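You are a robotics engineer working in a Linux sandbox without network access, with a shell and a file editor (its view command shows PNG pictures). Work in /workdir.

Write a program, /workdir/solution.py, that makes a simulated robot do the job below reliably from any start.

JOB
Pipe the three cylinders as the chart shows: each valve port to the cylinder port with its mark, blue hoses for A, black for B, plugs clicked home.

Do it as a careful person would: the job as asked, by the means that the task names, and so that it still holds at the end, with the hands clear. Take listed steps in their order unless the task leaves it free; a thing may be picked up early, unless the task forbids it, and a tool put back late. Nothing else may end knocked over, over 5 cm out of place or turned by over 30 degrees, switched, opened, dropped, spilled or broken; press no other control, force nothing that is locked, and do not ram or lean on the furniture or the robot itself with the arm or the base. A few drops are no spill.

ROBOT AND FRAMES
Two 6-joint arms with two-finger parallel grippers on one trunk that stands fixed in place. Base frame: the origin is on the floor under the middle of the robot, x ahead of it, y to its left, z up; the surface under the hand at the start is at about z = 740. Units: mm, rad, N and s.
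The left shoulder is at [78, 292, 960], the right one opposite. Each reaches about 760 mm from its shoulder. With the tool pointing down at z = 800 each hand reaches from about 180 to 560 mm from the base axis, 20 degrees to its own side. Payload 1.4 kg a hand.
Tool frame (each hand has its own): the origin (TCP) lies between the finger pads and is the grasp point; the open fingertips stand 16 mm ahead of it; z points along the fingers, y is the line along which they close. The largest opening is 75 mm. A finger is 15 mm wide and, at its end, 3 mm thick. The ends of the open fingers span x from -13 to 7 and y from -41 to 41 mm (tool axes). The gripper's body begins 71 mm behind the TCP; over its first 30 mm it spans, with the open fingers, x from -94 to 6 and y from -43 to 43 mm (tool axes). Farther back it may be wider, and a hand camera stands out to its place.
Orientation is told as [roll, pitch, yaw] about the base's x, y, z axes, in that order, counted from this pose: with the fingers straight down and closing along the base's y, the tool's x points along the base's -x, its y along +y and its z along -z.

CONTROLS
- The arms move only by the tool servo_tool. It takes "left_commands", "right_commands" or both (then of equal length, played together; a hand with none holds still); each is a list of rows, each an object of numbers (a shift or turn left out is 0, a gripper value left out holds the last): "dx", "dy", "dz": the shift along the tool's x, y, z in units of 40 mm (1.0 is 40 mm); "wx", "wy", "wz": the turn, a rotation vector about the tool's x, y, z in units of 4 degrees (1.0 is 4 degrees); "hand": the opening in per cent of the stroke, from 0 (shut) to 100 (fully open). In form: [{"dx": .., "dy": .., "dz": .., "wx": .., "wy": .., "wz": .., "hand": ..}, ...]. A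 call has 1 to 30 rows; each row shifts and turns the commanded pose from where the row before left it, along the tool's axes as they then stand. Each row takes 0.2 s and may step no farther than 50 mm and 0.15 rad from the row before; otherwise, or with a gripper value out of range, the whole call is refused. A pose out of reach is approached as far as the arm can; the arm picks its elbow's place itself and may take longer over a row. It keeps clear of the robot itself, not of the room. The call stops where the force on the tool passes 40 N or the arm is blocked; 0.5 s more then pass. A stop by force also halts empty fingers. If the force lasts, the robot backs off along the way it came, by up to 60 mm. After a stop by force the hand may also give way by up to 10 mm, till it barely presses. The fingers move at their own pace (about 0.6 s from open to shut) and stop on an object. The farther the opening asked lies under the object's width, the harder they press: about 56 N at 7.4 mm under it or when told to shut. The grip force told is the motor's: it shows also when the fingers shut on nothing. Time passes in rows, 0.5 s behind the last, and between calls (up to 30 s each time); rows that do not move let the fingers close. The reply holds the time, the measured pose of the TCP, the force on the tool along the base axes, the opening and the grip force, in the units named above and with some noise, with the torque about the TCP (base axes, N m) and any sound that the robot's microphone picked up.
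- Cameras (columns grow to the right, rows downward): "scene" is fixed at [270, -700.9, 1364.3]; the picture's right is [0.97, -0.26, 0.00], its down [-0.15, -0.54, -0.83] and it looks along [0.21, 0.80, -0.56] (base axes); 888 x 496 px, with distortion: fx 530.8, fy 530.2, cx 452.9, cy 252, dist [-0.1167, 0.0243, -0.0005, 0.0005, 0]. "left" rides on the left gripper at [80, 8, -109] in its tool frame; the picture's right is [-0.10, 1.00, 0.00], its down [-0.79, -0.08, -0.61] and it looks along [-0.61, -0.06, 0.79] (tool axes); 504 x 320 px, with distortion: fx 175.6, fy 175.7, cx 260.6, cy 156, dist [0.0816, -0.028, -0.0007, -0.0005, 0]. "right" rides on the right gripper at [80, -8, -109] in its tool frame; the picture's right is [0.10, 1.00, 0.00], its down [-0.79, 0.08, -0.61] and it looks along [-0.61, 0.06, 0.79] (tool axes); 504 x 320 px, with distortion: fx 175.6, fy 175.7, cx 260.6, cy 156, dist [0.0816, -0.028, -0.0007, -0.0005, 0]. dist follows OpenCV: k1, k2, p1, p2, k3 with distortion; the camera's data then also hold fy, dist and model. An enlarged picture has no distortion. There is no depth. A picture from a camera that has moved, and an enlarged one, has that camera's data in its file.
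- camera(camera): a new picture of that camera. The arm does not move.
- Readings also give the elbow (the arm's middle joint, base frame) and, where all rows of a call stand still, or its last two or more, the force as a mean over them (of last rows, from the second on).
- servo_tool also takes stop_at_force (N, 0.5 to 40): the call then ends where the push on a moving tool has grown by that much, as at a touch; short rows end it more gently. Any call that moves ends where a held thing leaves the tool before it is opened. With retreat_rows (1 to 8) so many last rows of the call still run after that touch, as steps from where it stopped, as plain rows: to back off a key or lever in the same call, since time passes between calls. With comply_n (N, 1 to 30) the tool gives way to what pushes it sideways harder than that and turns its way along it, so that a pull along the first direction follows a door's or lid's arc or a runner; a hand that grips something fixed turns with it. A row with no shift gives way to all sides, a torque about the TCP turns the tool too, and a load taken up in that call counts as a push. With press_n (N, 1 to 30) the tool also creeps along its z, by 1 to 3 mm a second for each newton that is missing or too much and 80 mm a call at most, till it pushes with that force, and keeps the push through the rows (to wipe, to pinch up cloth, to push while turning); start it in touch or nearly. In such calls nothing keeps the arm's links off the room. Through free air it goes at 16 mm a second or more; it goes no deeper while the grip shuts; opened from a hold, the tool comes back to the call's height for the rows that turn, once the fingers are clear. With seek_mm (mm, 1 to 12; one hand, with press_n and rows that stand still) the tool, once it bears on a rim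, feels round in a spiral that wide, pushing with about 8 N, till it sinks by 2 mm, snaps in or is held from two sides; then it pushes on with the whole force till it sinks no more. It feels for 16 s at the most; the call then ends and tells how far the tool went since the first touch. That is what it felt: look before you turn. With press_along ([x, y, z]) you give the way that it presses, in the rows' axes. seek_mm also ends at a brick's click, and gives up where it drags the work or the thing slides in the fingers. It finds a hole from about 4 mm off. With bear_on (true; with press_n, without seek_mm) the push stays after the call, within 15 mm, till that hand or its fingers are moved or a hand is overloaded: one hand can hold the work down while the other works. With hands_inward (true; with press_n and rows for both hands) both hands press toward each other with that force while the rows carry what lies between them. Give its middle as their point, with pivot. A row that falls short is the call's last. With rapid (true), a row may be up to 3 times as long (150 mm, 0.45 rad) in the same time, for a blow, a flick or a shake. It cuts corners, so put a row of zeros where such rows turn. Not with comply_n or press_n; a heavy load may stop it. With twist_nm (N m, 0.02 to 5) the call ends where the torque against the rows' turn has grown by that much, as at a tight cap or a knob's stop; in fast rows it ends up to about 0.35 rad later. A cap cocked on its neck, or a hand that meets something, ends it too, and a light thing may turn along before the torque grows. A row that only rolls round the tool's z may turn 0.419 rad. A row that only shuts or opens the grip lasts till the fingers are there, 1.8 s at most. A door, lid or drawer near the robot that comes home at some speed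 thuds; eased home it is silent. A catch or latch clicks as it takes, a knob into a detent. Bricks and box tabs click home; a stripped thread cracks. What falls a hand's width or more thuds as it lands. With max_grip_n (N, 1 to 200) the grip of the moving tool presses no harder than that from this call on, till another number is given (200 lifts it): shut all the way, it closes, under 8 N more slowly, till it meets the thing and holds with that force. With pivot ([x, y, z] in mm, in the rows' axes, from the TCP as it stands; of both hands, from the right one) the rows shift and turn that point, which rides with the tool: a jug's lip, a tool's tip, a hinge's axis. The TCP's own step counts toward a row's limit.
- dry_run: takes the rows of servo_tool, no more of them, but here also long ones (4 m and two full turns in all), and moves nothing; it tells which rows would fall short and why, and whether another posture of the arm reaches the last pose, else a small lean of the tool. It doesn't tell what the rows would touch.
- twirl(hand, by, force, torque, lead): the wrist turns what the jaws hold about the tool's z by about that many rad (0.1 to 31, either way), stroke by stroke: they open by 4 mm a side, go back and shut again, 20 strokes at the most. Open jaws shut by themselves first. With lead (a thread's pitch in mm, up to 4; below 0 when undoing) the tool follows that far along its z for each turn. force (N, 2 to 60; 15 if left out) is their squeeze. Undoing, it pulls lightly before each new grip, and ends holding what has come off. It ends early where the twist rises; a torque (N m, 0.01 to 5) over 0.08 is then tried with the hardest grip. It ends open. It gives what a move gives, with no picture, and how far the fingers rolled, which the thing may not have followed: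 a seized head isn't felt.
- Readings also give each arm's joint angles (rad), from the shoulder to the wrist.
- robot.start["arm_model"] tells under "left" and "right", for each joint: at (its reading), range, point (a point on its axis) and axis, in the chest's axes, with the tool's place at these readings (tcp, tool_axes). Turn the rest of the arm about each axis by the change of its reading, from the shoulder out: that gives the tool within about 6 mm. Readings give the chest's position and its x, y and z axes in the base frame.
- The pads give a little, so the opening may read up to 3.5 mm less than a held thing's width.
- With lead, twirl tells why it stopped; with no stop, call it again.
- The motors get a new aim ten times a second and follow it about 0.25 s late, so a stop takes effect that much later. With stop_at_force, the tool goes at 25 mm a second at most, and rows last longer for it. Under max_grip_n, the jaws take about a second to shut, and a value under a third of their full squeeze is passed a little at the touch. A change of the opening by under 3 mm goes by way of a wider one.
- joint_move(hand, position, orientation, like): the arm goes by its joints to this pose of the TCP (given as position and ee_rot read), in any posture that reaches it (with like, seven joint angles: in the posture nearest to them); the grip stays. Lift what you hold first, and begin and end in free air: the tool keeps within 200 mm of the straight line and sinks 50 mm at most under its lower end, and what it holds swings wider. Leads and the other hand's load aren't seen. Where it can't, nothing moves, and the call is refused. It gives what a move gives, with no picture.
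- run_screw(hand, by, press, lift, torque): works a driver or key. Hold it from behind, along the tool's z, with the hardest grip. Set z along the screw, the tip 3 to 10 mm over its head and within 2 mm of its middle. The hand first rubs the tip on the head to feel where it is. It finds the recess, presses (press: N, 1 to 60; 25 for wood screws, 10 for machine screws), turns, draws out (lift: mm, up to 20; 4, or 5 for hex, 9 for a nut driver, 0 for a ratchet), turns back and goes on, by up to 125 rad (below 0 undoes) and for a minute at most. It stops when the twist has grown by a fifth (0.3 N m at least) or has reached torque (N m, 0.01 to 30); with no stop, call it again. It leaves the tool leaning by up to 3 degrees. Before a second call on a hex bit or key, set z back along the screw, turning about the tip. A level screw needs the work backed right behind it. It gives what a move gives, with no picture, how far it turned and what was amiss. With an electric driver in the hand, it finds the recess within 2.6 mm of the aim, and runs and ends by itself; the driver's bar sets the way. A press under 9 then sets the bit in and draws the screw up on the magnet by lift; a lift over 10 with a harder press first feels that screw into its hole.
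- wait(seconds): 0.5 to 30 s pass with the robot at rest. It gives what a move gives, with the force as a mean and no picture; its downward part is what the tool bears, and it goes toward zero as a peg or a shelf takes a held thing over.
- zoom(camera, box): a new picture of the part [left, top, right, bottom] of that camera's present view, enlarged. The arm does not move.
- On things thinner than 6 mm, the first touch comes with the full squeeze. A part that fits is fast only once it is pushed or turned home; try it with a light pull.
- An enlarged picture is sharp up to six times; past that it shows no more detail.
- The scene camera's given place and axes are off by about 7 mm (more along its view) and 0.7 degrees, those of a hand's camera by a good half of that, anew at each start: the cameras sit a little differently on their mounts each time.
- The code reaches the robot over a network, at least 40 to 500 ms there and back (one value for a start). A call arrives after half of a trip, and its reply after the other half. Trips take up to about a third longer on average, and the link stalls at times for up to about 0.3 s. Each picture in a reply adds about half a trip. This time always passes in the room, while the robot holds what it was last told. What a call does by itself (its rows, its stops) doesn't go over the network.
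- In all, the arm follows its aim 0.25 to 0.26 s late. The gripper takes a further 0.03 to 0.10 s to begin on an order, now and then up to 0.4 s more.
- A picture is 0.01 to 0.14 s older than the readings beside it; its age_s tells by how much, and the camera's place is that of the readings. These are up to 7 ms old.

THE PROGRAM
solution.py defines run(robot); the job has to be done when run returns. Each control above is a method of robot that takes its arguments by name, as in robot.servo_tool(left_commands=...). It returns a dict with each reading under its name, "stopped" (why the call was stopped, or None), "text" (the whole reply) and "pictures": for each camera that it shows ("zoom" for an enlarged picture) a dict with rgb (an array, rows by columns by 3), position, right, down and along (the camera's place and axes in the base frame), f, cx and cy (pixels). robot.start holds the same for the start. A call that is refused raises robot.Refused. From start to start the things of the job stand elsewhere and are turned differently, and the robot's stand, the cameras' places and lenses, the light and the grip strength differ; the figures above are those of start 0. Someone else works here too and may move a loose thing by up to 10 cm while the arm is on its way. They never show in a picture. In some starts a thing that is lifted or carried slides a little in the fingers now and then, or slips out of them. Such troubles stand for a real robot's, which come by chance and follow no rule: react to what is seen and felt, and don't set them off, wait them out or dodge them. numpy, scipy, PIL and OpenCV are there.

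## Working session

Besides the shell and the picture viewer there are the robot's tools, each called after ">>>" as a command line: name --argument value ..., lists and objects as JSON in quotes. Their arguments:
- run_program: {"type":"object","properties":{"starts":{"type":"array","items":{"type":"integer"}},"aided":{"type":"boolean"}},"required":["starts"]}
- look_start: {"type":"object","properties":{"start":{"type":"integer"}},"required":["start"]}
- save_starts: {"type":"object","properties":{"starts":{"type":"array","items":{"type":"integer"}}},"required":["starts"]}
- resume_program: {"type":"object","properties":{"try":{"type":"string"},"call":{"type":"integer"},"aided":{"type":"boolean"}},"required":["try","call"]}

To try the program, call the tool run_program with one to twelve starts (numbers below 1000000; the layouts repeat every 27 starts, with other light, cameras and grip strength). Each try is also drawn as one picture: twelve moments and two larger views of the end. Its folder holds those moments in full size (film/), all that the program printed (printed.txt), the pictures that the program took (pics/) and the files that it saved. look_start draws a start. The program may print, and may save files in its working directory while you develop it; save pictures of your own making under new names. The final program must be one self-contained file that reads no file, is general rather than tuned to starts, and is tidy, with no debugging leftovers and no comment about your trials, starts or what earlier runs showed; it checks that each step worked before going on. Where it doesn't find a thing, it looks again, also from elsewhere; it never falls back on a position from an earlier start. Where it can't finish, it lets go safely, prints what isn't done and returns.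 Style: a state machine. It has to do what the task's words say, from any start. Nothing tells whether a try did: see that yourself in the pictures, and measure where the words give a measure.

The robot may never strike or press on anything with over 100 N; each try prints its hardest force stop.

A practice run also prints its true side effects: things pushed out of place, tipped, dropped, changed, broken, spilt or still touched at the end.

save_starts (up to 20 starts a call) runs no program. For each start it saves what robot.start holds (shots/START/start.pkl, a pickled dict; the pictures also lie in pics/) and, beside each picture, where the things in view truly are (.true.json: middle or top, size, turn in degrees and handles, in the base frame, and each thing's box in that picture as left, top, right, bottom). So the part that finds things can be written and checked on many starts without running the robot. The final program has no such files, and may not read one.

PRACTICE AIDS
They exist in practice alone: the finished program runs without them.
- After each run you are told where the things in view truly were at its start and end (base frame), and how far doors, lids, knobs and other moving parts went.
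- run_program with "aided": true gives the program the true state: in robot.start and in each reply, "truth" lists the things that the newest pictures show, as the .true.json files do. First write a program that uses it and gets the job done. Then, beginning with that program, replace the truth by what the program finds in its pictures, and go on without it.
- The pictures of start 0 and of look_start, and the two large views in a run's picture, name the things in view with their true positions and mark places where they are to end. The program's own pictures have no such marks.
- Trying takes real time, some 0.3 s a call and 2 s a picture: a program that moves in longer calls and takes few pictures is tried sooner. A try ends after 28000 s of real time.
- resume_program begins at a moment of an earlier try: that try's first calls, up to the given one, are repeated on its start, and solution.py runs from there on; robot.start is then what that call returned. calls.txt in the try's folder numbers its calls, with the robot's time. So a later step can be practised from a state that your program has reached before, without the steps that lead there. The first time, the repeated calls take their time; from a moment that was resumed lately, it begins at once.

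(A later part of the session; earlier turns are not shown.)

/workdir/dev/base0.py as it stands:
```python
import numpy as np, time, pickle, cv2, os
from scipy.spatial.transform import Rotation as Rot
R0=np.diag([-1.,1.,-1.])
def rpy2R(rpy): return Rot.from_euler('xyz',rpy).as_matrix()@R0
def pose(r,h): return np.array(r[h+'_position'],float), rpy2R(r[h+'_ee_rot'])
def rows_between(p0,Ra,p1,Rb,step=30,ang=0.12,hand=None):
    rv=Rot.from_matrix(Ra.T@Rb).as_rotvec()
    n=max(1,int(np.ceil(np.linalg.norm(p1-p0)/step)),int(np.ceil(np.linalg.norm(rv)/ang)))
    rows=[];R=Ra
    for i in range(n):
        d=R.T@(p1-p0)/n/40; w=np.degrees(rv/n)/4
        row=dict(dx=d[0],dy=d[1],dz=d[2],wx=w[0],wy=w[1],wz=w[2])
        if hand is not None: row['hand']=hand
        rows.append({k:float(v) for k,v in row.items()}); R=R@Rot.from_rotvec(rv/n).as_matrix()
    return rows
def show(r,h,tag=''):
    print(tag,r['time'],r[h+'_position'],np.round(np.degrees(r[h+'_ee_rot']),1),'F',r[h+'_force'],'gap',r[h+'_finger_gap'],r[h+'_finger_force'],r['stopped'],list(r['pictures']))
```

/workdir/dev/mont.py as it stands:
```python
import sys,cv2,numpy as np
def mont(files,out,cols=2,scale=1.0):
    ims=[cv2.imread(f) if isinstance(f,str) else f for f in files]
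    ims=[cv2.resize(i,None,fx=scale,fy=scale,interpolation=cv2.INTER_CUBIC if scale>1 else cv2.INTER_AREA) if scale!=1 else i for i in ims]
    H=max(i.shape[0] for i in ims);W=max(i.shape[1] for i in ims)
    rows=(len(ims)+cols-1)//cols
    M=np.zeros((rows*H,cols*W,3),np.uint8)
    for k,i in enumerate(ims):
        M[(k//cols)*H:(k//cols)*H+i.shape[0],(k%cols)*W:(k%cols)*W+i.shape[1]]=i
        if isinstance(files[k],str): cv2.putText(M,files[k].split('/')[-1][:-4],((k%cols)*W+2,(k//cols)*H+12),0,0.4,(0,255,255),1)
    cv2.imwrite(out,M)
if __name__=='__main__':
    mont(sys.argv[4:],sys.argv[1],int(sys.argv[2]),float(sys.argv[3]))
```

View /workdir/v/a.png

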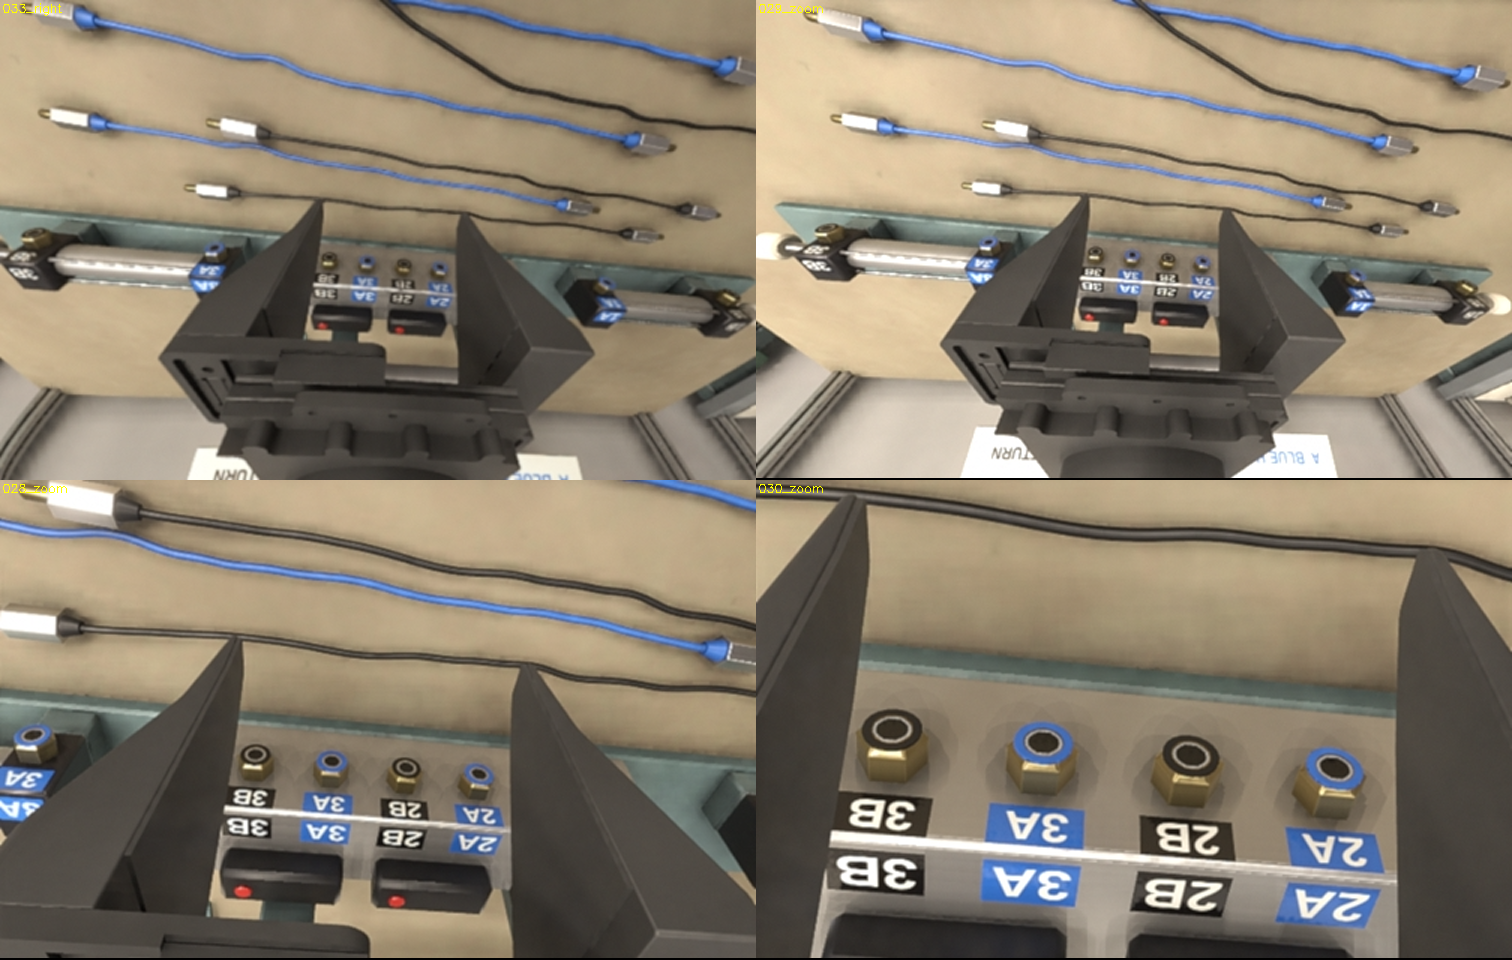

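View /workdir/v/b.png

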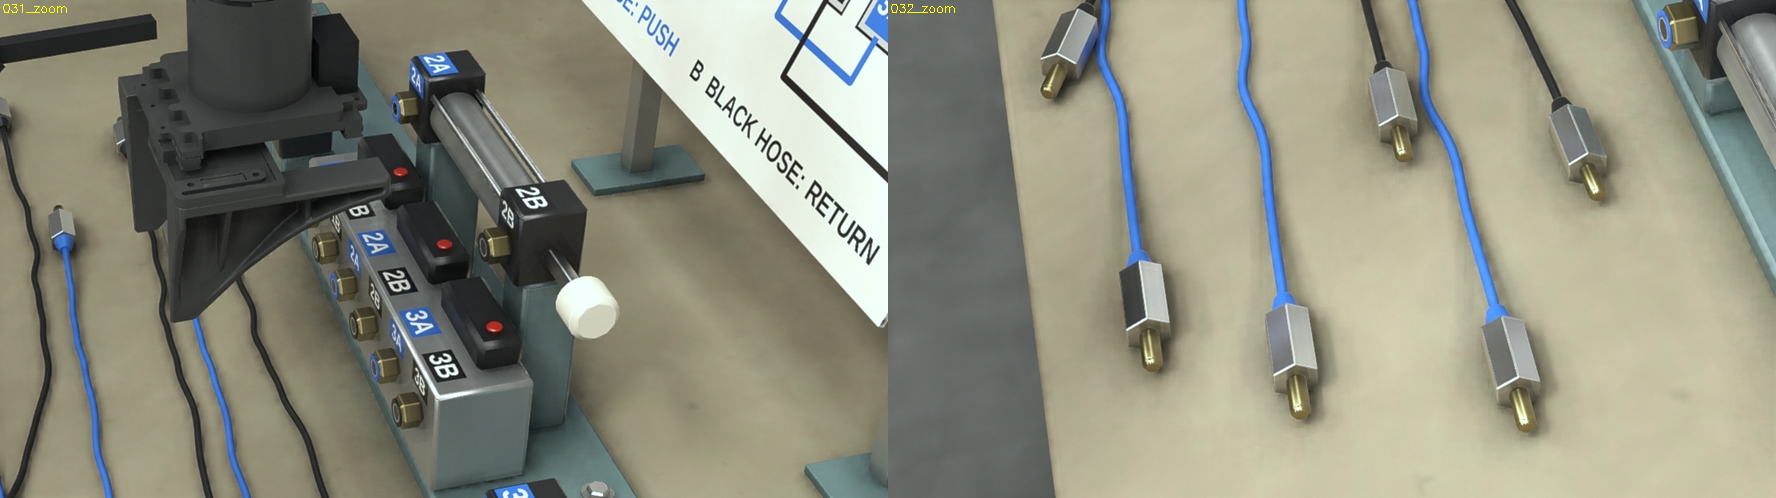

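```bash
cd /workdir; cat > dev/kin.py <<'EOF'
import numpy as np,pickle
from scipy.spatial.transform import Rotation as Rot
R0=np.diag([-1.,1.,-1.])
def rot(v):
    v=np.asarray(v,float);a=np.linalg.norm(v)
    if a<1e-12: return np.eye(3)
    k=v/a;K=np.array([[0,-k[2],k[1]],[k[2],0,-k[0]],[-k[1],k[0],0]])
    return np.eye(3)+np.sin(a)*K+(1-np.cos(a))*K@K
def log(R): return Rot.from_matrix(R).as_rotvec()
IDX=[0,1,3,4,5,6]
class Kin:
    def __init__(s,start,h):
        m=start['arm_model'][h]
        s.at=np.array(m['at'])[IDX];s.rng=np.array(m['range'])[IDX]
        s.pt=np.array(m['point'])[IDX]+np.array(start['chest position']);s.ax=np.array(m['axis'])[IDX];s.ax/=np.linalg.norm(s.ax,axis=1)[:,None]
        s.p=np.array(m['tcp'])+np.array(start['chest position']);s.R=Rot.from_matrix(np.array(m['tool_axes']).T).as_matrix()
    def fk(s,q,jac=False):
        R=np.eye(3);t=np.zeros(3);A=[];P=[]
        for i in range(6):
            A.append(R@s.ax[i]);P.append(R@s.pt[i]+t)
            Ri=rot(s.ax[i]*(q[i]-s.at[i]));t=t+R@(s.pt[i]-Ri@s.pt[i]);R=R@Ri
        p=R@s.p+t
        if jac:
            A=np.array(A);P=np.array(P)
            return p,R@s.R,np.vstack([np.cross(A,p-P).T,A.T]),P
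        return p,R@s.R
    def ik(s,p,R,q0=None,it=60):
        q=(s.at if q0 is None else q0).copy()
        for _ in range(it):
            pp,RR,J,_=s.fk(q,True)
            e=np.r_[p-pp,200*log(R@RR.T)];J=J.copy();J[3:]*=200
            if np.linalg.norm(e)<0.05: break
            d=np.linalg.solve(J.T@J+25*np.eye(6),J.T@e);d*=min(1,0.4/np.abs(d).max());q=q+d
        return q,np.linalg.norm(e),np.minimum(q-s.rng[:,0],s.rng[:,1]-q)
def grip_R(yaw,tilt): return rot([0,0,yaw])@rot([0,-tilt,0])@R0
if __name__=='__main__':
    st=pickle.load(open('shots/0/start.pkl','rb'))
    for h in ['left','right']:
        k=Kin(st,h)
        for i in [1,2,15,20]:
            s2=pickle.load(open(f'shots/{i}/start.pkl','rb'))
            p,R=k.fk(np.array(s2[h+'_joint angles'])[IDX]);print(h,np.round(p-s2[h+'_position'],1),np.round(np.degrees(log(R@(Rot.from_euler('xyz',s2[h+'_ee_rot']).as_matrix()@R0).T)),2))
    k=Kin(st,'right')
    print(grip_R(0,.4)[:,2])
    for tilt in [15,30]:
      for yaw,z in [(90,750),(-90,750),(0,790),(45,750),(-45,750)]:
        print('right arm, tilt',tilt,'yaw',yaw,'z',z,' y=',list(range(-500,401,100)))
        for x in [240,320,400,480,540]:
            out=[]
            for y in range(-500,401,100):
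                R=grip_R(np.radians(yaw),np.radians(tilt));az=np.arctan2(y+300,x-60)
                q,e,m=k.ik(np.array([x,y,z]),R,np.array([az,.7,1.5,.9,1.57,np.clip(az-np.radians(yaw),-2.5,2.5)]))
                out.append('   --  ' if e>1 else '%4d/j%d'%(np.degrees(m.min()),m.argmin()+1))
            print('  ',x,' '.join(out))
EOF
python3 dev/kin.py
```

```text
left [-0.3  0.1  0.1] [ 0.09  0.04 -0.11]
left [ 0.2 -0.1  0. ] [-0.02  0.09  0.01]
left [-0.1  0.2 -0. ] [ 0.04 -0.    0.01]
left [ 0.3 -0.2  0.2] [ 0.02 -0.05  0.01]
right [ 0.2  0.2 -0.5] [-0.01 -0.01 -0.  ]
right [ 0.1 -0.   0.1] [-0.05  0.03 -0.  ]
right [-0.1  0.  -0.2] [ 0.04  0.01 -0.  ]
right [ 0.4 -0.5 -0.4] [-0.07 -0.01 -0.  ]
[ 0.38941834  0.         -0.92106099]
right arm, tilt 15 yaw 90 z 750  y= [-500, -400, -300, -200, -100, 0, 100, 200, 300, 400]
   240  -21/j6   -2/j6   18/j3   21/j3   35/j3   56/j3   60/j4   39/j4    --      --  
   320  -10/j6    6/j6   27/j6   40/j3   51/j3   64/j4   51/j4    --      --      --  
   400   -3/j6   10/j6   27/j6   44/j6   59/j6   53/j4   37/j4    --      --      --  
   480    1/j6   14/j6   27/j6   41/j6   46/j4   36/j4    --      --      --      --  
   540    4/j6   15/j6   27/j6   36/j4   30/j4    --      --      --      --      --  
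right arm, tilt 15 yaw -90 z 750  y= [-500, -400, -300, -200, -100, 0, 100, 200, 300, 400]
   240   35/j3   21/j3   18/j3   -2/j6  -21/j6  -31/j6  -38/j6    --      --      --  
   320   51/j3   40/j3   27/j6    6/j6  -10/j6  -22/j6  -29/j6    --      --      --  
   400   59/j6   44/j6   27/j6   10/j6   -3/j6  -14/j6    --      --      --      --  
   480   46/j4   41/j6   27/j6   14/j6    1/j6   -8/j6    --      --      --      --  
   540   30/j4   36/j4   27/j6   15/j6    4/j6    --      --      --      --      --  
right arm, tilt 15 yaw 0 z 790  y= [-500, -400, -300, -200, -100, 0, 100, 200, 300, 400]
   240   38/j3   22/j3   16/j3   22/j3   38/j3   58/j4   44/j4   17/j4    --      --  
   320   52/j3   39/j3   34/j3   39/j3   52/j3   55/j4   40/j4    --      --      --  
   400   59/j4   58/j3   54/j3   58/j3   59/j4   48/j4   28/j4    --      --      --  
   480   49/j4   56/j4   58/j4   56/j4   49/j4   35/j4    --      --      --      --  
   540   36/j4   45/j4   48/j4   45/j4   36/j4    --      --      --      --      --  
right arm, tilt 15 yaw 45 z 750  y= [-500, -400, -300, -200, -100, 0, 100, 200, 300, 400]
   240   24/j6   22/j3   14/j3   19/j3   34/j3   55/j3   60/j4   38/j4    --      --  
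   320   35/j6   39/j3   33/j3   37/j3   49/j3   68/j4   54/j4    --      --      --  
   400   42/j6   57/j6   54/j3   57/j3   68/j4   59/j4   42/j4    --      --      --  
   480   44/j4   54/j4   59/j4   60/j4   56/j4   45/j4    --      --      --      --  
   540   30/j4   43/j4   48/j4   48/j4   42/j4    --      --      --      --      --  
right arm, tilt 15 yaw -45 z 750  y= [-500, -400, -300, -200, -100, 0, 100, 200, 300, 400]
   240   34/j3   19/j3   14/j3   22/j3   24/j6   13/j6    6/j6    --      --      --  
   320   49/j3   37/j3   33/j3   39/j3   35/j6   23/j6   15/j6    --      --      --  
   400   68/j4   57/j3   54/j3   57/j6   42/j6   31/j6   16/j4    --      --      --  
   480   56/j4   60/j4   59/j4   54/j4   44/j4   27/j4    --      --      --      --  
   540   42/j4   48/j4   48/j4   43/j4   30/j4    --      --      --      --      --  
right arm, tilt 30 yaw 90 z 750  y= [-500, -400, -300, -200, -100, 0, 100, 200, 300, 400]
   240  -29/j6  -14/j6   11/j6   16/j3   25/j3   42/j3   65/j3   62/j2    --      --  
   320  -19/j6   -4/j6   16/j6   36/j3   42/j3   57/j3   70/j5   54/j2    --      --  
   400  -11/j6    1/j6   19/j6   38/j6   55/j6   64/j5   61/j2   11/j3    --      --  
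   480   -5/j6    6/j6   20/j6   36/j6   51/j6   54/j4   36/j3    --      --      --  
   540    --      8/j6   21/j6   35/j6   42/j4   35/j3    --      --      --      --  
right arm, tilt 30 yaw -90 z 750  y= [-500, -400, -300, -200, -100, 0, 100, 200, 300, 400]
   240   25/j3   16/j3   11/j6  -14/j6  -29/j6  -37/j6  -42/j6    --      --      --  
   320   42/j3   36/j3   16/j6   -4/j6  -19/j6  -28/j6    --      --      --      --  
   400   55/j6   38/j6   19/j6    1/j6  -11/j6  -21/j6    --      --      --      --  
   480   51/j6   36/j6   20/j6    6/j6   -5/j6    --      --      --      --      --  
   540   42/j4   35/j6   21/j6    8/j6    --      --      --      --      --      --  
right arm, tilt 30 yaw 0 z 790  y= [-500, -400, -300, -200, -100, 0, 100, 200, 300, 400]
   240   29/j3   10/j3    3/j3   10/j3   29/j3   52/j3   49/j6   30/j4    --      --  
   320   39/j3   25/j3   19/j3   25/j3   39/j3   61/j3   54/j4   24/j4    --      --  
   400   55/j3   42/j3   37/j3   42/j3   55/j3   67/j5   50/j4    --      --      --  
   480   73/j4   62/j3   58/j3   62/j3   73/j4   61/j4   35/j3    --      --      --  
   540   65/j4   73/j4   76/j4   73/j4   65/j4   51/j4    --      --      --      --  
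right arm, tilt 30 yaw 45 z 750  y= [-500, -400, -300, -200, -100, 0, 100, 200, 300, 400]
   240   13/j6   21/j3    6/j3    5/j3   19/j3   39/j3   64/j3   62/j2    --      --  
   320   27/j6   35/j3   23/j3   23/j3   33/j3   51/j3   72/j2   55/j2    --      --  
   400   37/j6   52/j3   43/j3   42/j3   51/j3   67/j3   64/j2   36/j3    --      --  
   480   44/j6   57/j6   64/j3   64/j3   72/j3   66/j2   51/j2    --      --      --  
   540   42/j4   58/j4   65/j5   68/j2   64/j2   55/j2    --      --      --      --  
right arm, tilt 30 yaw -45 z 750  y= [-500, -400, -300, -200, -100, 0, 100, 200, 300, 400]
   240   19/j3    5/j3    6/j3   21/j3   13/j6    4/j6   -1/j6    --      --      --  
   320   33/j3   23/j3   23/j3   35/j3   27/j6   15/j6    8/j6    --      --      --  
   400   51/j3   42/j3   43/j3   52/j3   37/j6   25/j6    --      --      --      --  
   480   72/j3   64/j3   64/j3   57/j6   44/j6   30/j4    --      --      --      --  
   540   64/j2   68/j2   65/j5   58/j4   42/j4    --      --      --      --      --  
```

```bash
cd /workdir; cat >> dev/base0.py <<'EOF'
def rot(v): return Rot.from_rotvec(v).as_matrix()
def grip_R(yaw,tilt): return rot([0,0,np.radians(yaw)])@rot([0,-np.radians(tilt),0])@R0
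class Rec:
    def __init__(s,robot):
        s.robot=robot;s.r=robot.start;s.cmd={h:pose(s.r,h) for h in('left','right')};s.log=[]
    def go(s,h,p,R,hand=None,step=35,settle=1,**kw):
        p=np.array(p,float);rows=rows_between(*s.cmd[h],p,R,step=step,hand=hand)+[dict(dx=0)]*settle
        for i in range(0,len(rows),30): s.r=s.robot.servo_tool(**{h+'_commands':rows[i:i+30]},**kw)
        s.cmd[h]=(p,R)
        if s.r['stopped']: print('STOP',s.r['stopped']); s.cmd[h]=pose(s.r,h)
        return s.r
    def pic(s,cam,box=None,tag=''):
        z=s.robot.camera(camera=cam) if box is None else s.robot.zoom(camera=cam,box=[int(b) for b in box])
        s.log.append(dict(tag=tag,cam=cam,box=box,reply=z,last=s.r));return z
    def save(s): pickle.dump(s.log,open('log.pkl','wb'))
EOF
cat dev/base0.py > solution.py; cat >> solution.py <<'EOF'
def run(robot):
    A=Rec(robot)
    A.go('left',[260,380,1000],R0)
    for box in ([410,160,500,230],[440,185,560,260],[440,220,560,330],[480,310,600,400],[500,380,660,496]):
        z=A.pic('scene',box,'s'); print([ (t['name'],t.get('centre')) for t in z.get('truth',[]) if 'hose' not in t['name']], list(z))
    for y in (-240,-120,0,60,140):
      for x,zz,t in ((420,850,20),(470,930,0),(360,830,30)):
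        A.go('right',[x,y,zz],grip_R(0,t))
        A.pic('right',None,'r')
        z=A.pic('right',[190,110,330,230],'r'); print([ (t['name'],t.get('centre')) for t in z.get('truth',[]) if 'hose' not in t['name']])
    A.go('right',[350,-250,950],grip_R(-15,0),hand=20)
    A.pic('scene',None,'g')
    A.pic('right',None,'g')
    A.go('right',[350,-250,950],grip_R(-105,0),hand=20)
    A.pic('scene',None,'g')
    A.go('right',[300,-330,1000],grip_R(0,0),hand=100)
    for y in (400,300,180,60):
      for x,zz,t in ((420,850,20),(470,930,0),(360,830,30)):
        A.go('left',[x,y,zz],grip_R(0,t))
        A.pic('left',None,'l')
        z=A.pic('left',[190,110,330,230],'l')
    A.save()
EOF
```

```text
(no output)
```

>>> run_program --starts '[0]' --aided true

```text
start 0: the program ran to its end; ended at 71 s after 93 calls; force stops 0; side effects: pp blue hose1 is still touched; pp blue hose2 is still touched; picture: runs/005_start0/film.png
truly, at the start (base frame, mm): blue air hose middle [307.0, 34.0, 743.0]; blue hose plug middle [314.0, 262.0, 748.0], turned -2.0 degrees; blue hose plug middle [299.0, -195.0, 748.0], turned 178.0 degrees; black air hose middle [342.0, 159.0, 743.0]; black hose plug middle [354.0, 387.0, 748.0], turned 0.0 degrees; black hose plug middle [287.0, -59.0, 748.0], turned 155.0 degrees; blue air hose middle [361.0, 1.0, 743.0]; blue hose plug middle [374.0, 230.0, 748.0], turned -4.0 degrees; blue hose plug middle [345.0, -227.0, 748.0], turned 176.0 degrees; black air hose middle [420.0, 103.0, 743.0]; black hose plug middle [434.0, 331.0, 748.0], turned -4.0 degrees; black hose plug middle [406.0, -125.0, 748.0], turned 176.0 degrees; blue air hose middle [430.0, -23.0, 743.0]; blue hose plug middle [443.0, 205.0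, 748.0], turned -3.0 degrees; blue hose plug middle [417.0, -251.0, 748.0], turned 177.0 degrees; black air hose middle [470.0, 67.0, 743.0]
truly, at the end (base frame, mm): blue air hose middle [298.0, -17.0, 743.0]; blue hose plug middle [313.0, 210.0, 748.0], turned -1.0 degrees; blue hose plug middle [272.0, -244.0, 748.0], turned -180.0 degrees; black air hose middle [342.0, 159.0, 743.0]; black hose plug middle [287.0, -59.0, 748.0], turned 155.0 degrees; blue air hose middle [307.0, -101.0, 743.0]; blue hose plug middle [358.0, 120.0, 748.0], turned -16.0 degrees; blue hose plug middle [339.0, -306.0, 748.0], turned -135.0 degrees; black air hose middle [420.0, 103.0, 743.0]; black hose plug middle [434.0, 331.0, 748.0], turned -4.0 degrees; black hose plug middle [406.0, -125.0, 748.0], turned 176.0 degrees; blue air hose middle [430.0, -23.0, 743.0]; blue hose plug middle [443.0, 205.0, 748.0], turned -3.0 degrees; blue hose plug middle [417.0, -251.0, 748.0], turned 177.0 degrees; black air hose middle [470.0, 67.0, 743.0]; black hose plug middle [469.0, 295.0, 748.0], turned 0.0 degrees
[] ['stopped', 'text', '7.07 times; it has an f, cx and cy of its own', 'truth', 'pictures']
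[] ['stopped', 'text', '6.60 times; it has an f, cx and cy of its own', 'truth', 'pictures']
[] ['stopped', 'text', '4.50 times; it has an f, cx and cy of its own', 'truth', 'pictures']
[] ['stopped', 'text', '5.37 times; it has an f, cx and cy of its own', 'truth', 'pictures']
[] ['stopped', 'text', '3.95 times; it has an f, cx and cy of its own', 'truth', 'pictures']
[]
[]
[]
[]
[]
[]
[]
[]
[]
[]
[]
[]
[]
[]
[]
```

View /workdir/runs/005_start0/film.png

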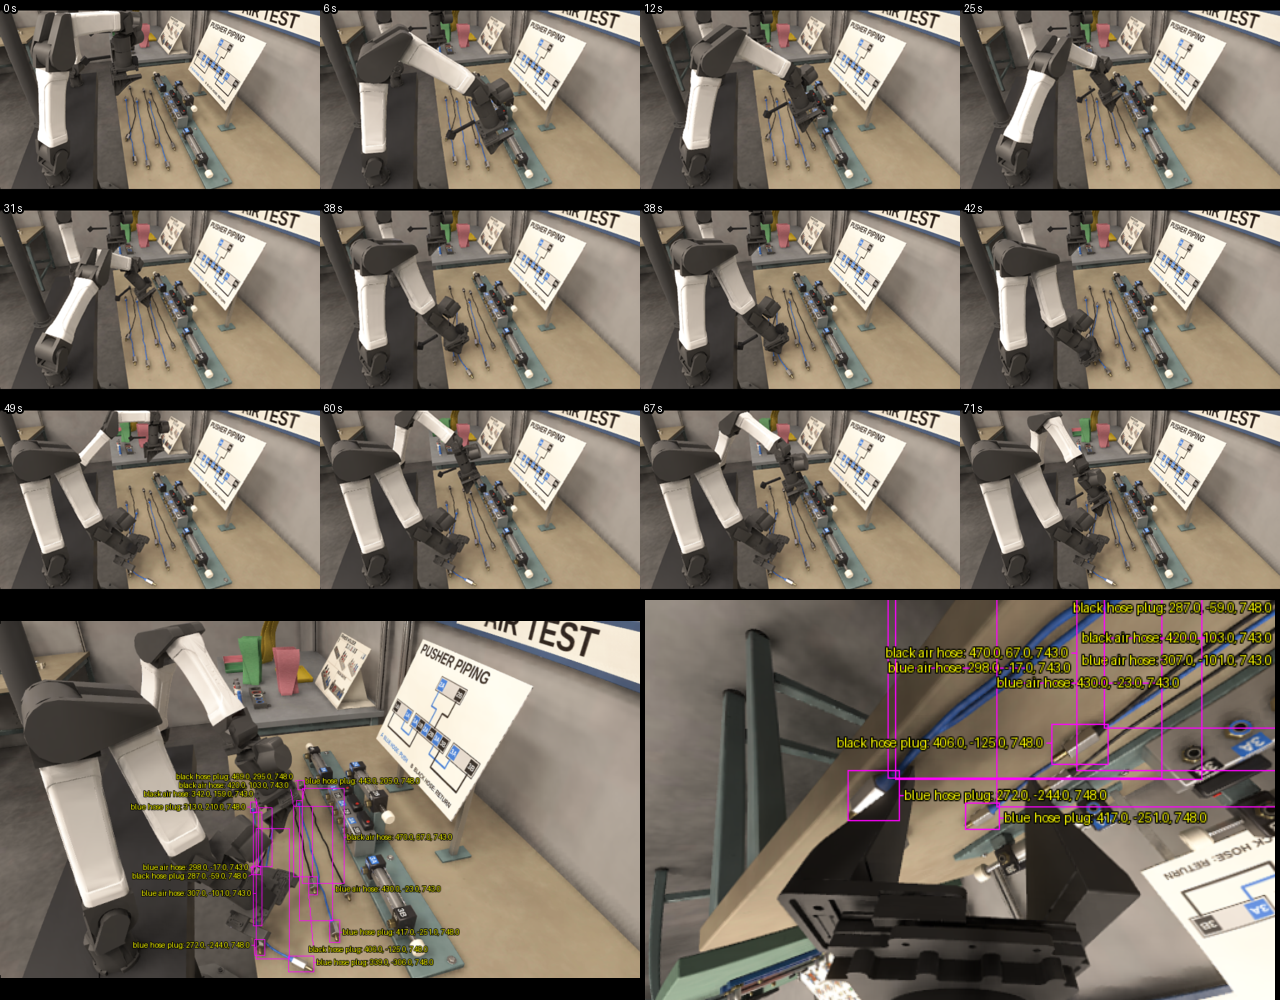

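```bash
cd /workdir; ls runs/005_start0/film; python3 -c "
import pickle,numpy as np
L=pickle.load(open('runs/005_start0/log.pkl','rb'))
for i,l in enumerate(L):
    h=l['cam'] if l['cam']!='scene' else 'right'
    if l['box'] is None: print(i,l['cam'],l['last'][h+'_position'],np.round(np.degrees(l['last'][h+'_ee_rot'])),l['last'][h+'_force'],[t['centre'][:2] for t in l['reply']['truth'] if t['name']=='blue air hose'])
"
```

```text
00_0s.png
01_6s.png
02_12s.png
03_25s.png
04_31s.png
05_38s.png
06_38s.png
07_42s.png
08_49s.png
09_60s.png
10_67s.png
11_71s.png
5 right [419.4, -239.9, 856.4] [ -0. -20.  -1.] [-1.5, 0.9, 2.6] [[307.0, 34.0], [361.0, 1.0], [430.0, -23.0]]
7 right [474.3, -238.1, 933.7] [-1. -2. -0.] [-11.1, -0.6, -2.7] [[307.0, 34.0], [361.0, 1.0], [430.0, -23.0]]
9 right [353.8, -242.4, 825.9] [ -0. -28.   1.] [6.6, 0.7, -0.8] [[307.0, 34.0], [361.0, 1.0], [430.0, -23.0]]
11 right [421.4, -120.4, 853.3] [  1. -21.   0.] [-7.0, -3.6, -1.2] [[307.0, 34.0], [361.0, 1.0], [430.0, -23.0]]
13 right [490.4, -112.9, 930.7] [ 2. -8. -1.] [-5.7, -2.2, -0.6] [[307.0, 34.0], [361.0, 1.0], [430.0, -23.0]]
15 right [353.3, -124.0, 817.9] [ -1. -28.   1.] [4.5, 2.6, -1.8] [[307.0, 34.0], [361.0, 1.0], [430.0, -23.0]]
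17 right [423.7, -2.2, 851.4] [  1. -23.   0.] [-7.5, -6.8, -0.3] [[307.0, 34.0], [361.0, 1.0], [430.0, -23.0]]
19 right [459.2, 3.0, 905.2] [  1. -10.  -1.] [-4.7, -3.3, 0.0] [[307.0, 34.0], [361.0, 1.0], [430.0, -23.0]]
21 right [348.2, -6.7, 776.0] [ -2. -35.   2.] [3.7, 4.1, -3.2] [[307.0, 34.0], [361.0, 1.0], [430.0, -23.0]]
23 right [414.4, 62.2, 821.4] [  1. -29.  -1.] [-6.6, -6.6, -0.6] [[307.0, 34.0], [361.0, 1.0], [430.0, -23.0]]
25 right [449.7, 65.6, 885.2] [  2. -17.  -2.] [-4.8, -5.0, 0.7] [[307.0, 34.0], [361.0, 1.0], [430.0, -23.0]]
27 right [350.6, 42.8, 762.5] [ -7. -42.   6.] [-4.4, -0.5, 10.7] [[307.0, 34.0], [361.0, 1.0], [430.0, -23.0]]
29 right [411.3, 144.9, 795.6] [  2. -35.  -1.] [-5.3, -9.4, 1.3] [[307.0, 34.0], [362.0, 1.0], [430.0, -23.0]]
31 right [422.7, 140.9, 827.2] [  1. -27.  -1.] [-6.0, -5.9, 0.8] [[307.0, 34.0], [362.0, 1.0], [430.0, -23.0]]
33 right [379.3, 116.1, 759.3] [-22. -65.  14.] [-15.5, -11.7, 25.5] [[307.0, 34.0], [362.0, 1.0], [430.0, -23.0]]
35 scene [320.7, -157.7, 760.1] [  7. -33. -15.] [1.8, 3.0, -4.1] [[307.0, 34.0], [335.0, -46.0], [430.0, -23.0]]
36 right [320.7, -157.7, 760.1] [  7. -33. -15.] [1.8, 3.0, -4.1] [[307.0, 34.0], [335.0, -46.0], [430.0, -23.0]]
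37 scene [319.3, -163.5, 762.5] [ 33.  -1. -91.] [1.4, -0.6, 4.2] [[306.0, 34.0], [327.0, -39.0], [430.0, -23.0]]
38 left [419.4, 406.9, 857.2] [  1. -20.  -0.] [0.0, 2.3, 1.9] [[298.0, -17.0], [307.0, -100.0], [430.0, -23.0]]
40 left [475.9, 402.4, 931.0] [-0. -2. -1.] [-11.5, -1.6, -3.5] [[298.0, -17.0], [307.0, -100.0], [430.0, -23.0]]
42 left [358.0, 400.0, 826.1] [ -0. -28.   1.] [6.5, 1.0, -1.0] [[298.0, -17.0], [307.0, -100.0], [430.0, -23.0]]
44 left [420.9, 299.5, 851.8] [ -1. -21.  -1.] [-6.0, 0.5, -0.5] [[298.0, -17.0], [307.0, -100.0], [430.0, -23.0]]
46 left [476.7, 300.0, 932.0] [-1. -2. -0.] [-11.2, -0.7, -3.5] [[298.0, -17.0], [307.0, -100.0], [430.0, -23.0]]
48 left [353.3, 300.0, 826.1] [ -0. -27.  -0.] [5.0, 2.0, -1.2] [[298.0, -17.0], [307.0, -100.0], [430.0, -23.0]]
50 left [420.0, 179.3, 852.9] [ -1. -21.  -1.] [-5.8, 2.8, 0.4] [[298.0, -17.0], [307.0, -100.0], [430.0, -23.0]]
52 left [474.1, 179.3, 929.6] [ 1. -2.  0.] [-12.4, 2.8, -3.4] [[298.0, -17.0], [307.0, -100.0], [430.0, -23.0]]
54 left [356.2, 182.1, 826.7] [  0. -28.  -1.] [5.6, -1.9, -0.6] [[298.0, -17.0], [307.0, -100.0], [430.0, -23.0]]
56 left [422.8, 63.5, 854.5] [ -0. -22.  -0.] [-6.6, 5.1, -0.7] [[298.0, -17.0], [307.0, -100.0], [430.0, -23.0]]
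58 left [477.4, 53.2, 921.1] [-2. -9.  1.] [-13.2, 8.2, -5.3] [[298.0, -17.0], [307.0, -100.0], [430.0, -23.0]]
60 left [352.1, 62.1, 801.4] [  1. -31.  -2.] [3.6, -3.6, -1.0] [[298.0, -17.0], [307.0, -101.0], [430.0, -23.0]]
```

```bash
cd /workdir; python3 -c "
import pickle,numpy as np,sys,cv2
sys.path.insert(0,'dev');from mont import mont
L=pickle.load(open('runs/005_start0/log.pkl','rb'))
def im(i):
    a=list(L[i]['reply']['pictures'].values())[0]['rgb'][:,:,::-1].copy();cv2.putText(a,str(i),(2,14),0,.5,(0,255,255),1);return a
mont([im(i) for i in [5,6,9,11,12,15,17,18,24,44,45,50]],'v/a.png',3,1.0)
mont([im(i) for i in [0,1,2,3]],'v/b.png',2,.8)
"
```

```text
(no output)
```

View /workdir/v/a.png

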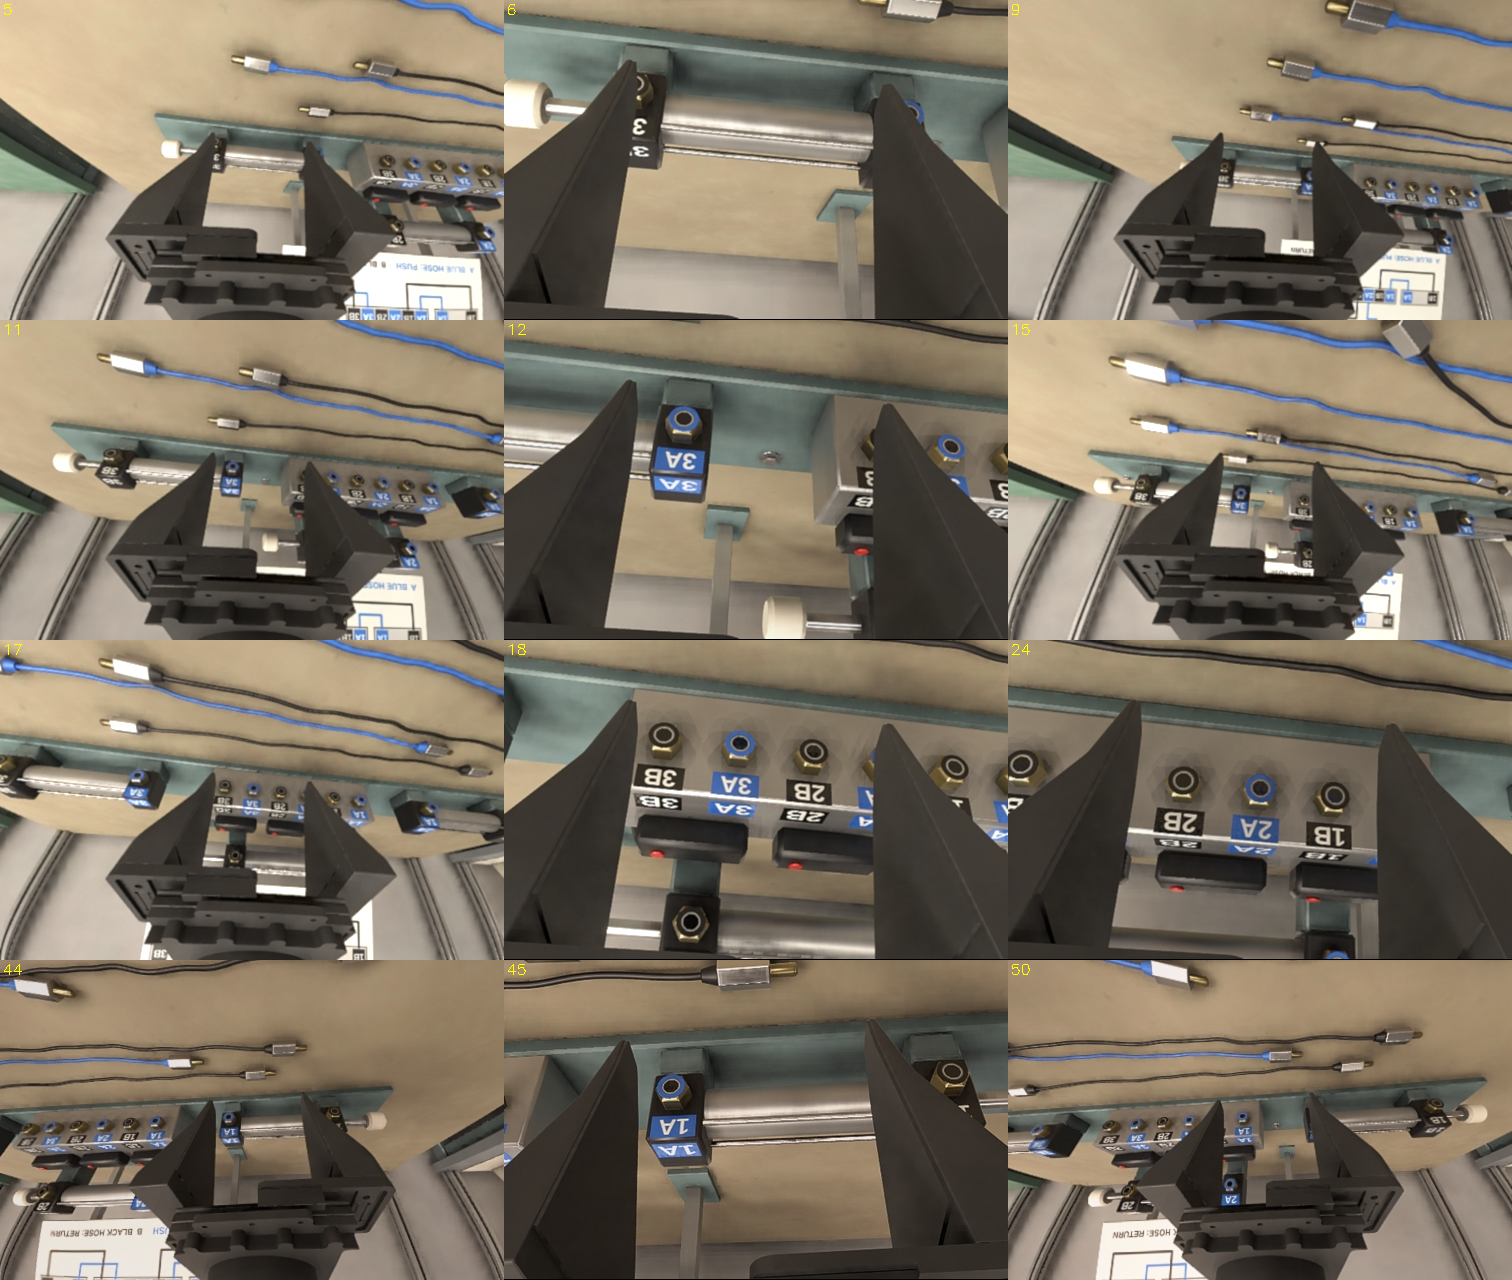

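View /workdir/v/b.png

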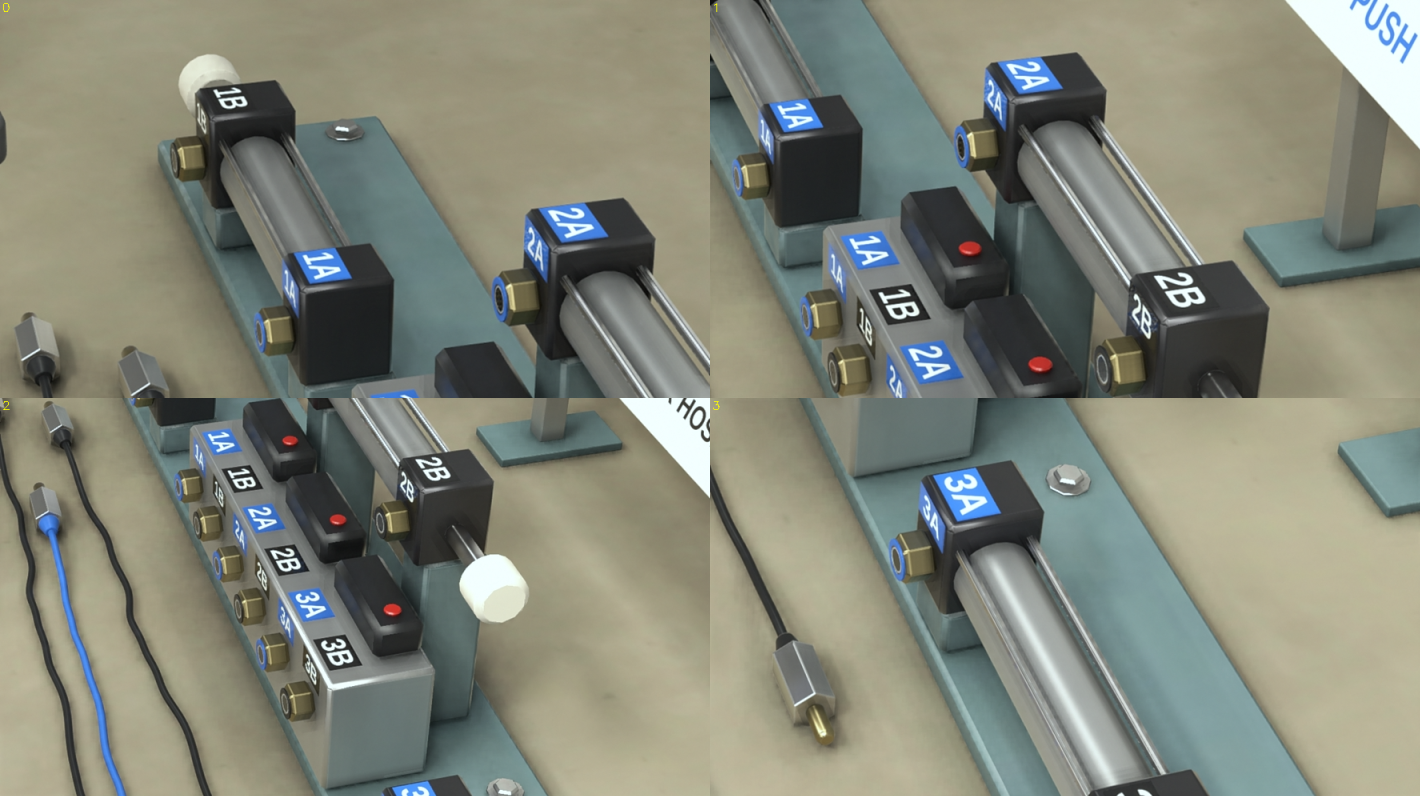

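```bash
cd /workdir; cat > dev/t1.py <<'EOF'
import pickle,numpy as np
L=pickle.load(open('runs/005_start0/log.pkl','rb'))
P=lambda i:list(L[i]['reply']['pictures'].values())[0]
def ray(i,u,v):
    p=P(i);u=(u-710*(i%2))/.8;v=(v-398*(i//2))/.8
    return p['position'],p['along']+p['right']*(u-p['cx'])/p['f']+p['down']*(v-p['cy'])/p['f']
def at(i,u,v,ax,val):
    o,d=ray(i,u,v);return o+d*(val-o[ax])/d[ax]
np.set_printoptions(precision=1,suppress=True)
print('plug',at(3,804,670,2,751),'true 470,-161')
print('plate far corners',at(0,160,143,2,748),at(0,382,117,2,748))
a=at(2,328,787,2,748);b=at(2,425,768,2,748);print('block bottom',a,b)
print('block top',at(2,327,684,1,a[1]),at(2,432,668,1,b[1]))
t=at(2,327,684,1,a[1])
print('block far top',at(2,192,424,2,t[2]))
for n,(u,v) in dict(A1=(180,484),B1=(199,524),A2=(219,565),B2=(240,607),A3=(263,653),B3=(287,702)).items(): print(n,at(2,u,v,0,a[0]-12))
print('c3A',at(3,897,559,0,a[0]-12),'c1A',at(0,261,331,0,a[0]-12),'c1B',at(0,177,159,0,a[0]-12))
print('post',at(2,470,715,2,748))
for x in (560,570,580): print(x,'c2B',at(2,382,521,0,x),'c2A',at(1,962,146,0,x))
EOF
python3 dev/t1.py
```

```text
plug [ 459.5 -160.8  751. ] true 470,-161
plate far corners [505.6 490.9 748. ] [608.9 489.9 748. ]
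block bottom [511.8 -64.8 748. ] [561.1 -64.2 748. ]
block top [508.5 -64.8 811.6] [559.9 -64.2 809.7]
block far top [508.7 169.9 811.6]
A1 [499.8 162.4 778.1]
B1 [499.8 122.4 777.5]
A2 [499.8  82.8 777.5]
B2 [499.8  43.8 778.2]
A3 [499.8   3.8 779. ]
B3 [499.8 -35.2 779.1]
c3A [ 499.8 -142.2  777.9] c1A [499.8 274.9 774. ] c1B [499.8 425.4 773.3]
post [596.8 -33.1 748. ]
560 c2B [560.    9.4 843.4] c2A [560.  164.9 840.6]
570 c2B [570.   33.9 825.5] c2A [570.  194.8 822.5]
580 c2B [580.   58.4 807.5] c2A [580.  224.6 804.4]
```

```bash
cd /workdir; cat > dev/ba.py <<'EOF'
import pickle,numpy as np,cv2,sys
sys.path.insert(0,'dev')
from kin import rot,log
from mont import mont
from scipy.optimize import least_squares
from scipy.ndimage import map_coordinates
np.set_printoptions(precision=2,suppress=True,linewidth=150)
def proj(p,R,t,X):
    c=(X-t)@R; z=np.maximum(c[:,2],1);x=c[:,0]/z;y=c[:,1]/z
    if 'dist' in p:
        k1,k2,p1,p2,_=p['dist'];r2=np.minimum(x*x+y*y,3.2);g=1+k1*r2+k2*r2*r2
        x,y=x*g+2*p1*x*y+p2*(r2+2*x*x),y*g+p1*(r2+2*y*y)+2*p2*x*y
    return np.c_[p['cx']+p['f']*x,p['cy']+p.get('fy',p['f'])*y]
def campose(p): return np.array([p['right'],p['down'],p['along']]).T,np.array(p['position'])
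G=dict(zp=38,xr=-12,rb=4,ro=8,zl=59,lw=26,lh=17,zt=72,xt=12,tw=26,th=17, yA=210,yB=360,cx=0,czl=59,clw=26,clh=17,czt=72,cxt=12,ctw=26,cth=17,x2=55,z2=62,y2=75,px=-4,py=430,pz=8)
def rect(c,a,b,n=5):
    s=(np.arange(n)+.5)/n*1.6-.8;c,a,b=map(lambda v:np.array(v,float),(c,a,b));P=[];N=[]
    for u,v in((a,b),(-a,b),(b,a),(-b,a)):
        P.append(c+u+s[:,None]*v);N.append(np.tile(u/np.linalg.norm(u),(n,1)))
    return np.vstack(P),np.vstack(N)
def circ(c,r,n=16):
    a=np.arange(n)*2*np.pi/n;N=np.c_[0*a,np.cos(a),np.sin(a)];return np.array(c)+r*N,N
def model(G):
    g=type('g',(),G);P=[];N=[];K=[]
    def add(pn,k):P.append(pn[0]);N.append(pn[1]);K.extend([k]*len(pn[0]))
    for i,y in enumerate([100,60,20,-20,-60,-100]):
        blue=i%2==0
        add(rect([0,y,g.zl],[0,g.lw/2,0],[0,0,g.lh/2]),0 if blue else 1)
        add(rect([g.xt,y,g.zt],[0,g.tw/2,0],[g.th/2,0,0]),0 if blue else 1)
        add(circ([g.xr,y,g.zp],g.rb),1)
        if blue: add(circ([g.xr,y,g.zp],g.ro),0)
    for x,y,z,blue in((0,g.yA,0,1),(0,g.yB,0,0),(0,-g.yA,0,1),(0,-g.yB,0,0),(g.x2,g.y2,g.z2,1),(g.x2,-g.y2,g.z2,0)):
        x=x+g.cx
        if blue:
            add(rect([x,y,g.czl+z],[0,g.clw/2,0],[0,0,g.clh/2]),0)
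            add(rect([x+g.cxt,y,g.czt+z],[0,g.ctw/2,0],[g.cth/2,0,0]),0)
            add(circ([x+g.xr,y,g.zp+z],g.ro),0)
        add(circ([x+g.xr,y,g.zp+z],g.rb),1)
    return np.vstack(P),np.vstack(N),np.array(K)
def chans(rgb):
    f=rgb.astype(np.float32)
    return [-(f[...,2]-f[...,0]),f@np.array([.3,.55,.15],np.float32)]
def draw(p,R,t,G,s=1):
    im=cv2.resize(p['rgb'][:,:,::-1],None,fx=s,fy=s,interpolation=cv2.INTER_CUBIC)
    P,N,K=model(G)
    for (u,v),k in zip(proj(p,R,t,P),K):
        if -5<u<2000 and -5<v<2000: cv2.circle(im,(int((u+.5)*s),int((v+.5)*s)),1,(0,0,255) if k==0 else (0,255,0),-1)
    return im
def coarse(p,R,t,G,span):
    P,N,K=model(G);C=chans(p['rgb']);sc=p['f']/np.linalg.norm(t)
    C=[cv2.GaussianBlur(c,(0,0),max(.7,sc*.7)) for c in C]
    a=proj(p,R,t,P+1.5*N);b=proj(p,R,t,P-1.5*N);best=(-1e9,)
    for roll in np.radians(np.arange(-4,4.1,1)):
        Rr=R@rot([0,0,roll]);a=proj(p,Rr,t,P+1.5*N);b=proj(p,Rr,t,P-1.5*N)
        n=int(span*p['f']);S=np.zeros((2*n+1,2*n+1),np.float32);H,W=C[0].shape
        Cp=[np.pad(c,2*n+2,mode='edge') for c in C]
        for A,B,k in zip(np.round(a).astype(int),np.round(b).astype(int),K):
            if -n<A[0]<W+n and -n<A[1]<H+n and -n<B[0]<W+n and -n<B[1]<H+n:
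                c=Cp[k];S+=np.clip(c[A[1]+n+2:A[1]+3*n+3,A[0]+n+2:A[0]+3*n+3]-c[B[1]+n+2:B[1]+3*n+3,B[0]+n+2:B[0]+3*n+3],-30,30)*(1 if k==0 else .5)
        j,i=np.unravel_index(S.argmax(),S.shape)
        if S.max()>best[0]: best=(S.max(),Rr@rot([(j-n)/p['f'],-(i-n)/p['f'],0]))
    return best[1]
def match(p,R,t,G,rng):
    P,N,K=model(G);C=chans(p['rgb']);H,W=C[0].shape
    u=proj(p,R,t,P);Tn=np.cross(N,np.where((np.abs(N[:,0])>.5)[:,None]|top[:,None],[0,0,1.],[1.,0,0]))
    tg=proj(p,R,t,P+.1*Tn)-u;n=np.c_[tg[:,1],-tg[:,0]];n/=np.linalg.norm(n,axis=1)[:,None]+1e-9
    d=((proj(p,R,t,P+.1*N)-u)*n).sum(1)*10;n*=np.sign(d)[:,None];d=np.abs(d)
    ok=(u[:,0]>3)&(u[:,0]<W-4)&(u[:,1]>3)&(u[:,1]<H-4)&(d>.6)
    s=np.linspace(-1,1,33);r=np.maximum(rng*d,1.5);Q=u[:,None]+n[:,None]*(s[None]*r[:,None])[...,None]
    g=np.zeros((len(P),33))
    for k in(0,1):
        c=cv2.GaussianBlur(C[k],(0,0),.6);f=lambda q:map_coordinates(c,[q[...,1],q[...,0]],order=1,mode='nearest')
        g[K==k]=f(Q[K==k]+.7*n[K==k,None])-f(Q[K==k]-.7*n[K==k,None])
    j=g.argmax(1);ok&=(j>0)&(j<32)&(g.max(1)>8)
    w=np.maximum(g-.6*g.max(1)[:,None],0)*(np.abs(s[None]-s[j][:,None])*r[:,None]<2.5);off=(w*s).sum(1)/(w.sum(1)+1e-9)*r
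    return np.where(ok)[0],(u+n*off[:,None])[ok],n[ok]
def tops(G):
    P,N,K=model(G);G2=dict(G);G2['zt']+=1;G2['czt']+=1;return model(G2)[0][:,2]!=P[:,2]
top=tops(G)
if __name__=='__main__':
    L=pickle.load(open('runs/005_start0/log.pkl','rb'))
    P=lambda i:list(L[i]['reply']['pictures'].values())[0]
    O=np.array([519,64,740.])
    ims=[]
    for i in [0,1,2,3,12,18,24,45]:
        p=P(i);R,t=campose(p);t=t-O
        R=coarse(p,R,t,G,.1 if i>4 else .02);ims.append(cv2.resize(draw(p,R,t,G,1 if i<5 else 1.76),(710,420)))
    mont(ims,'v/a.png',2)
EOF
python3 dev/ba.py
```

```text
(no output)
```

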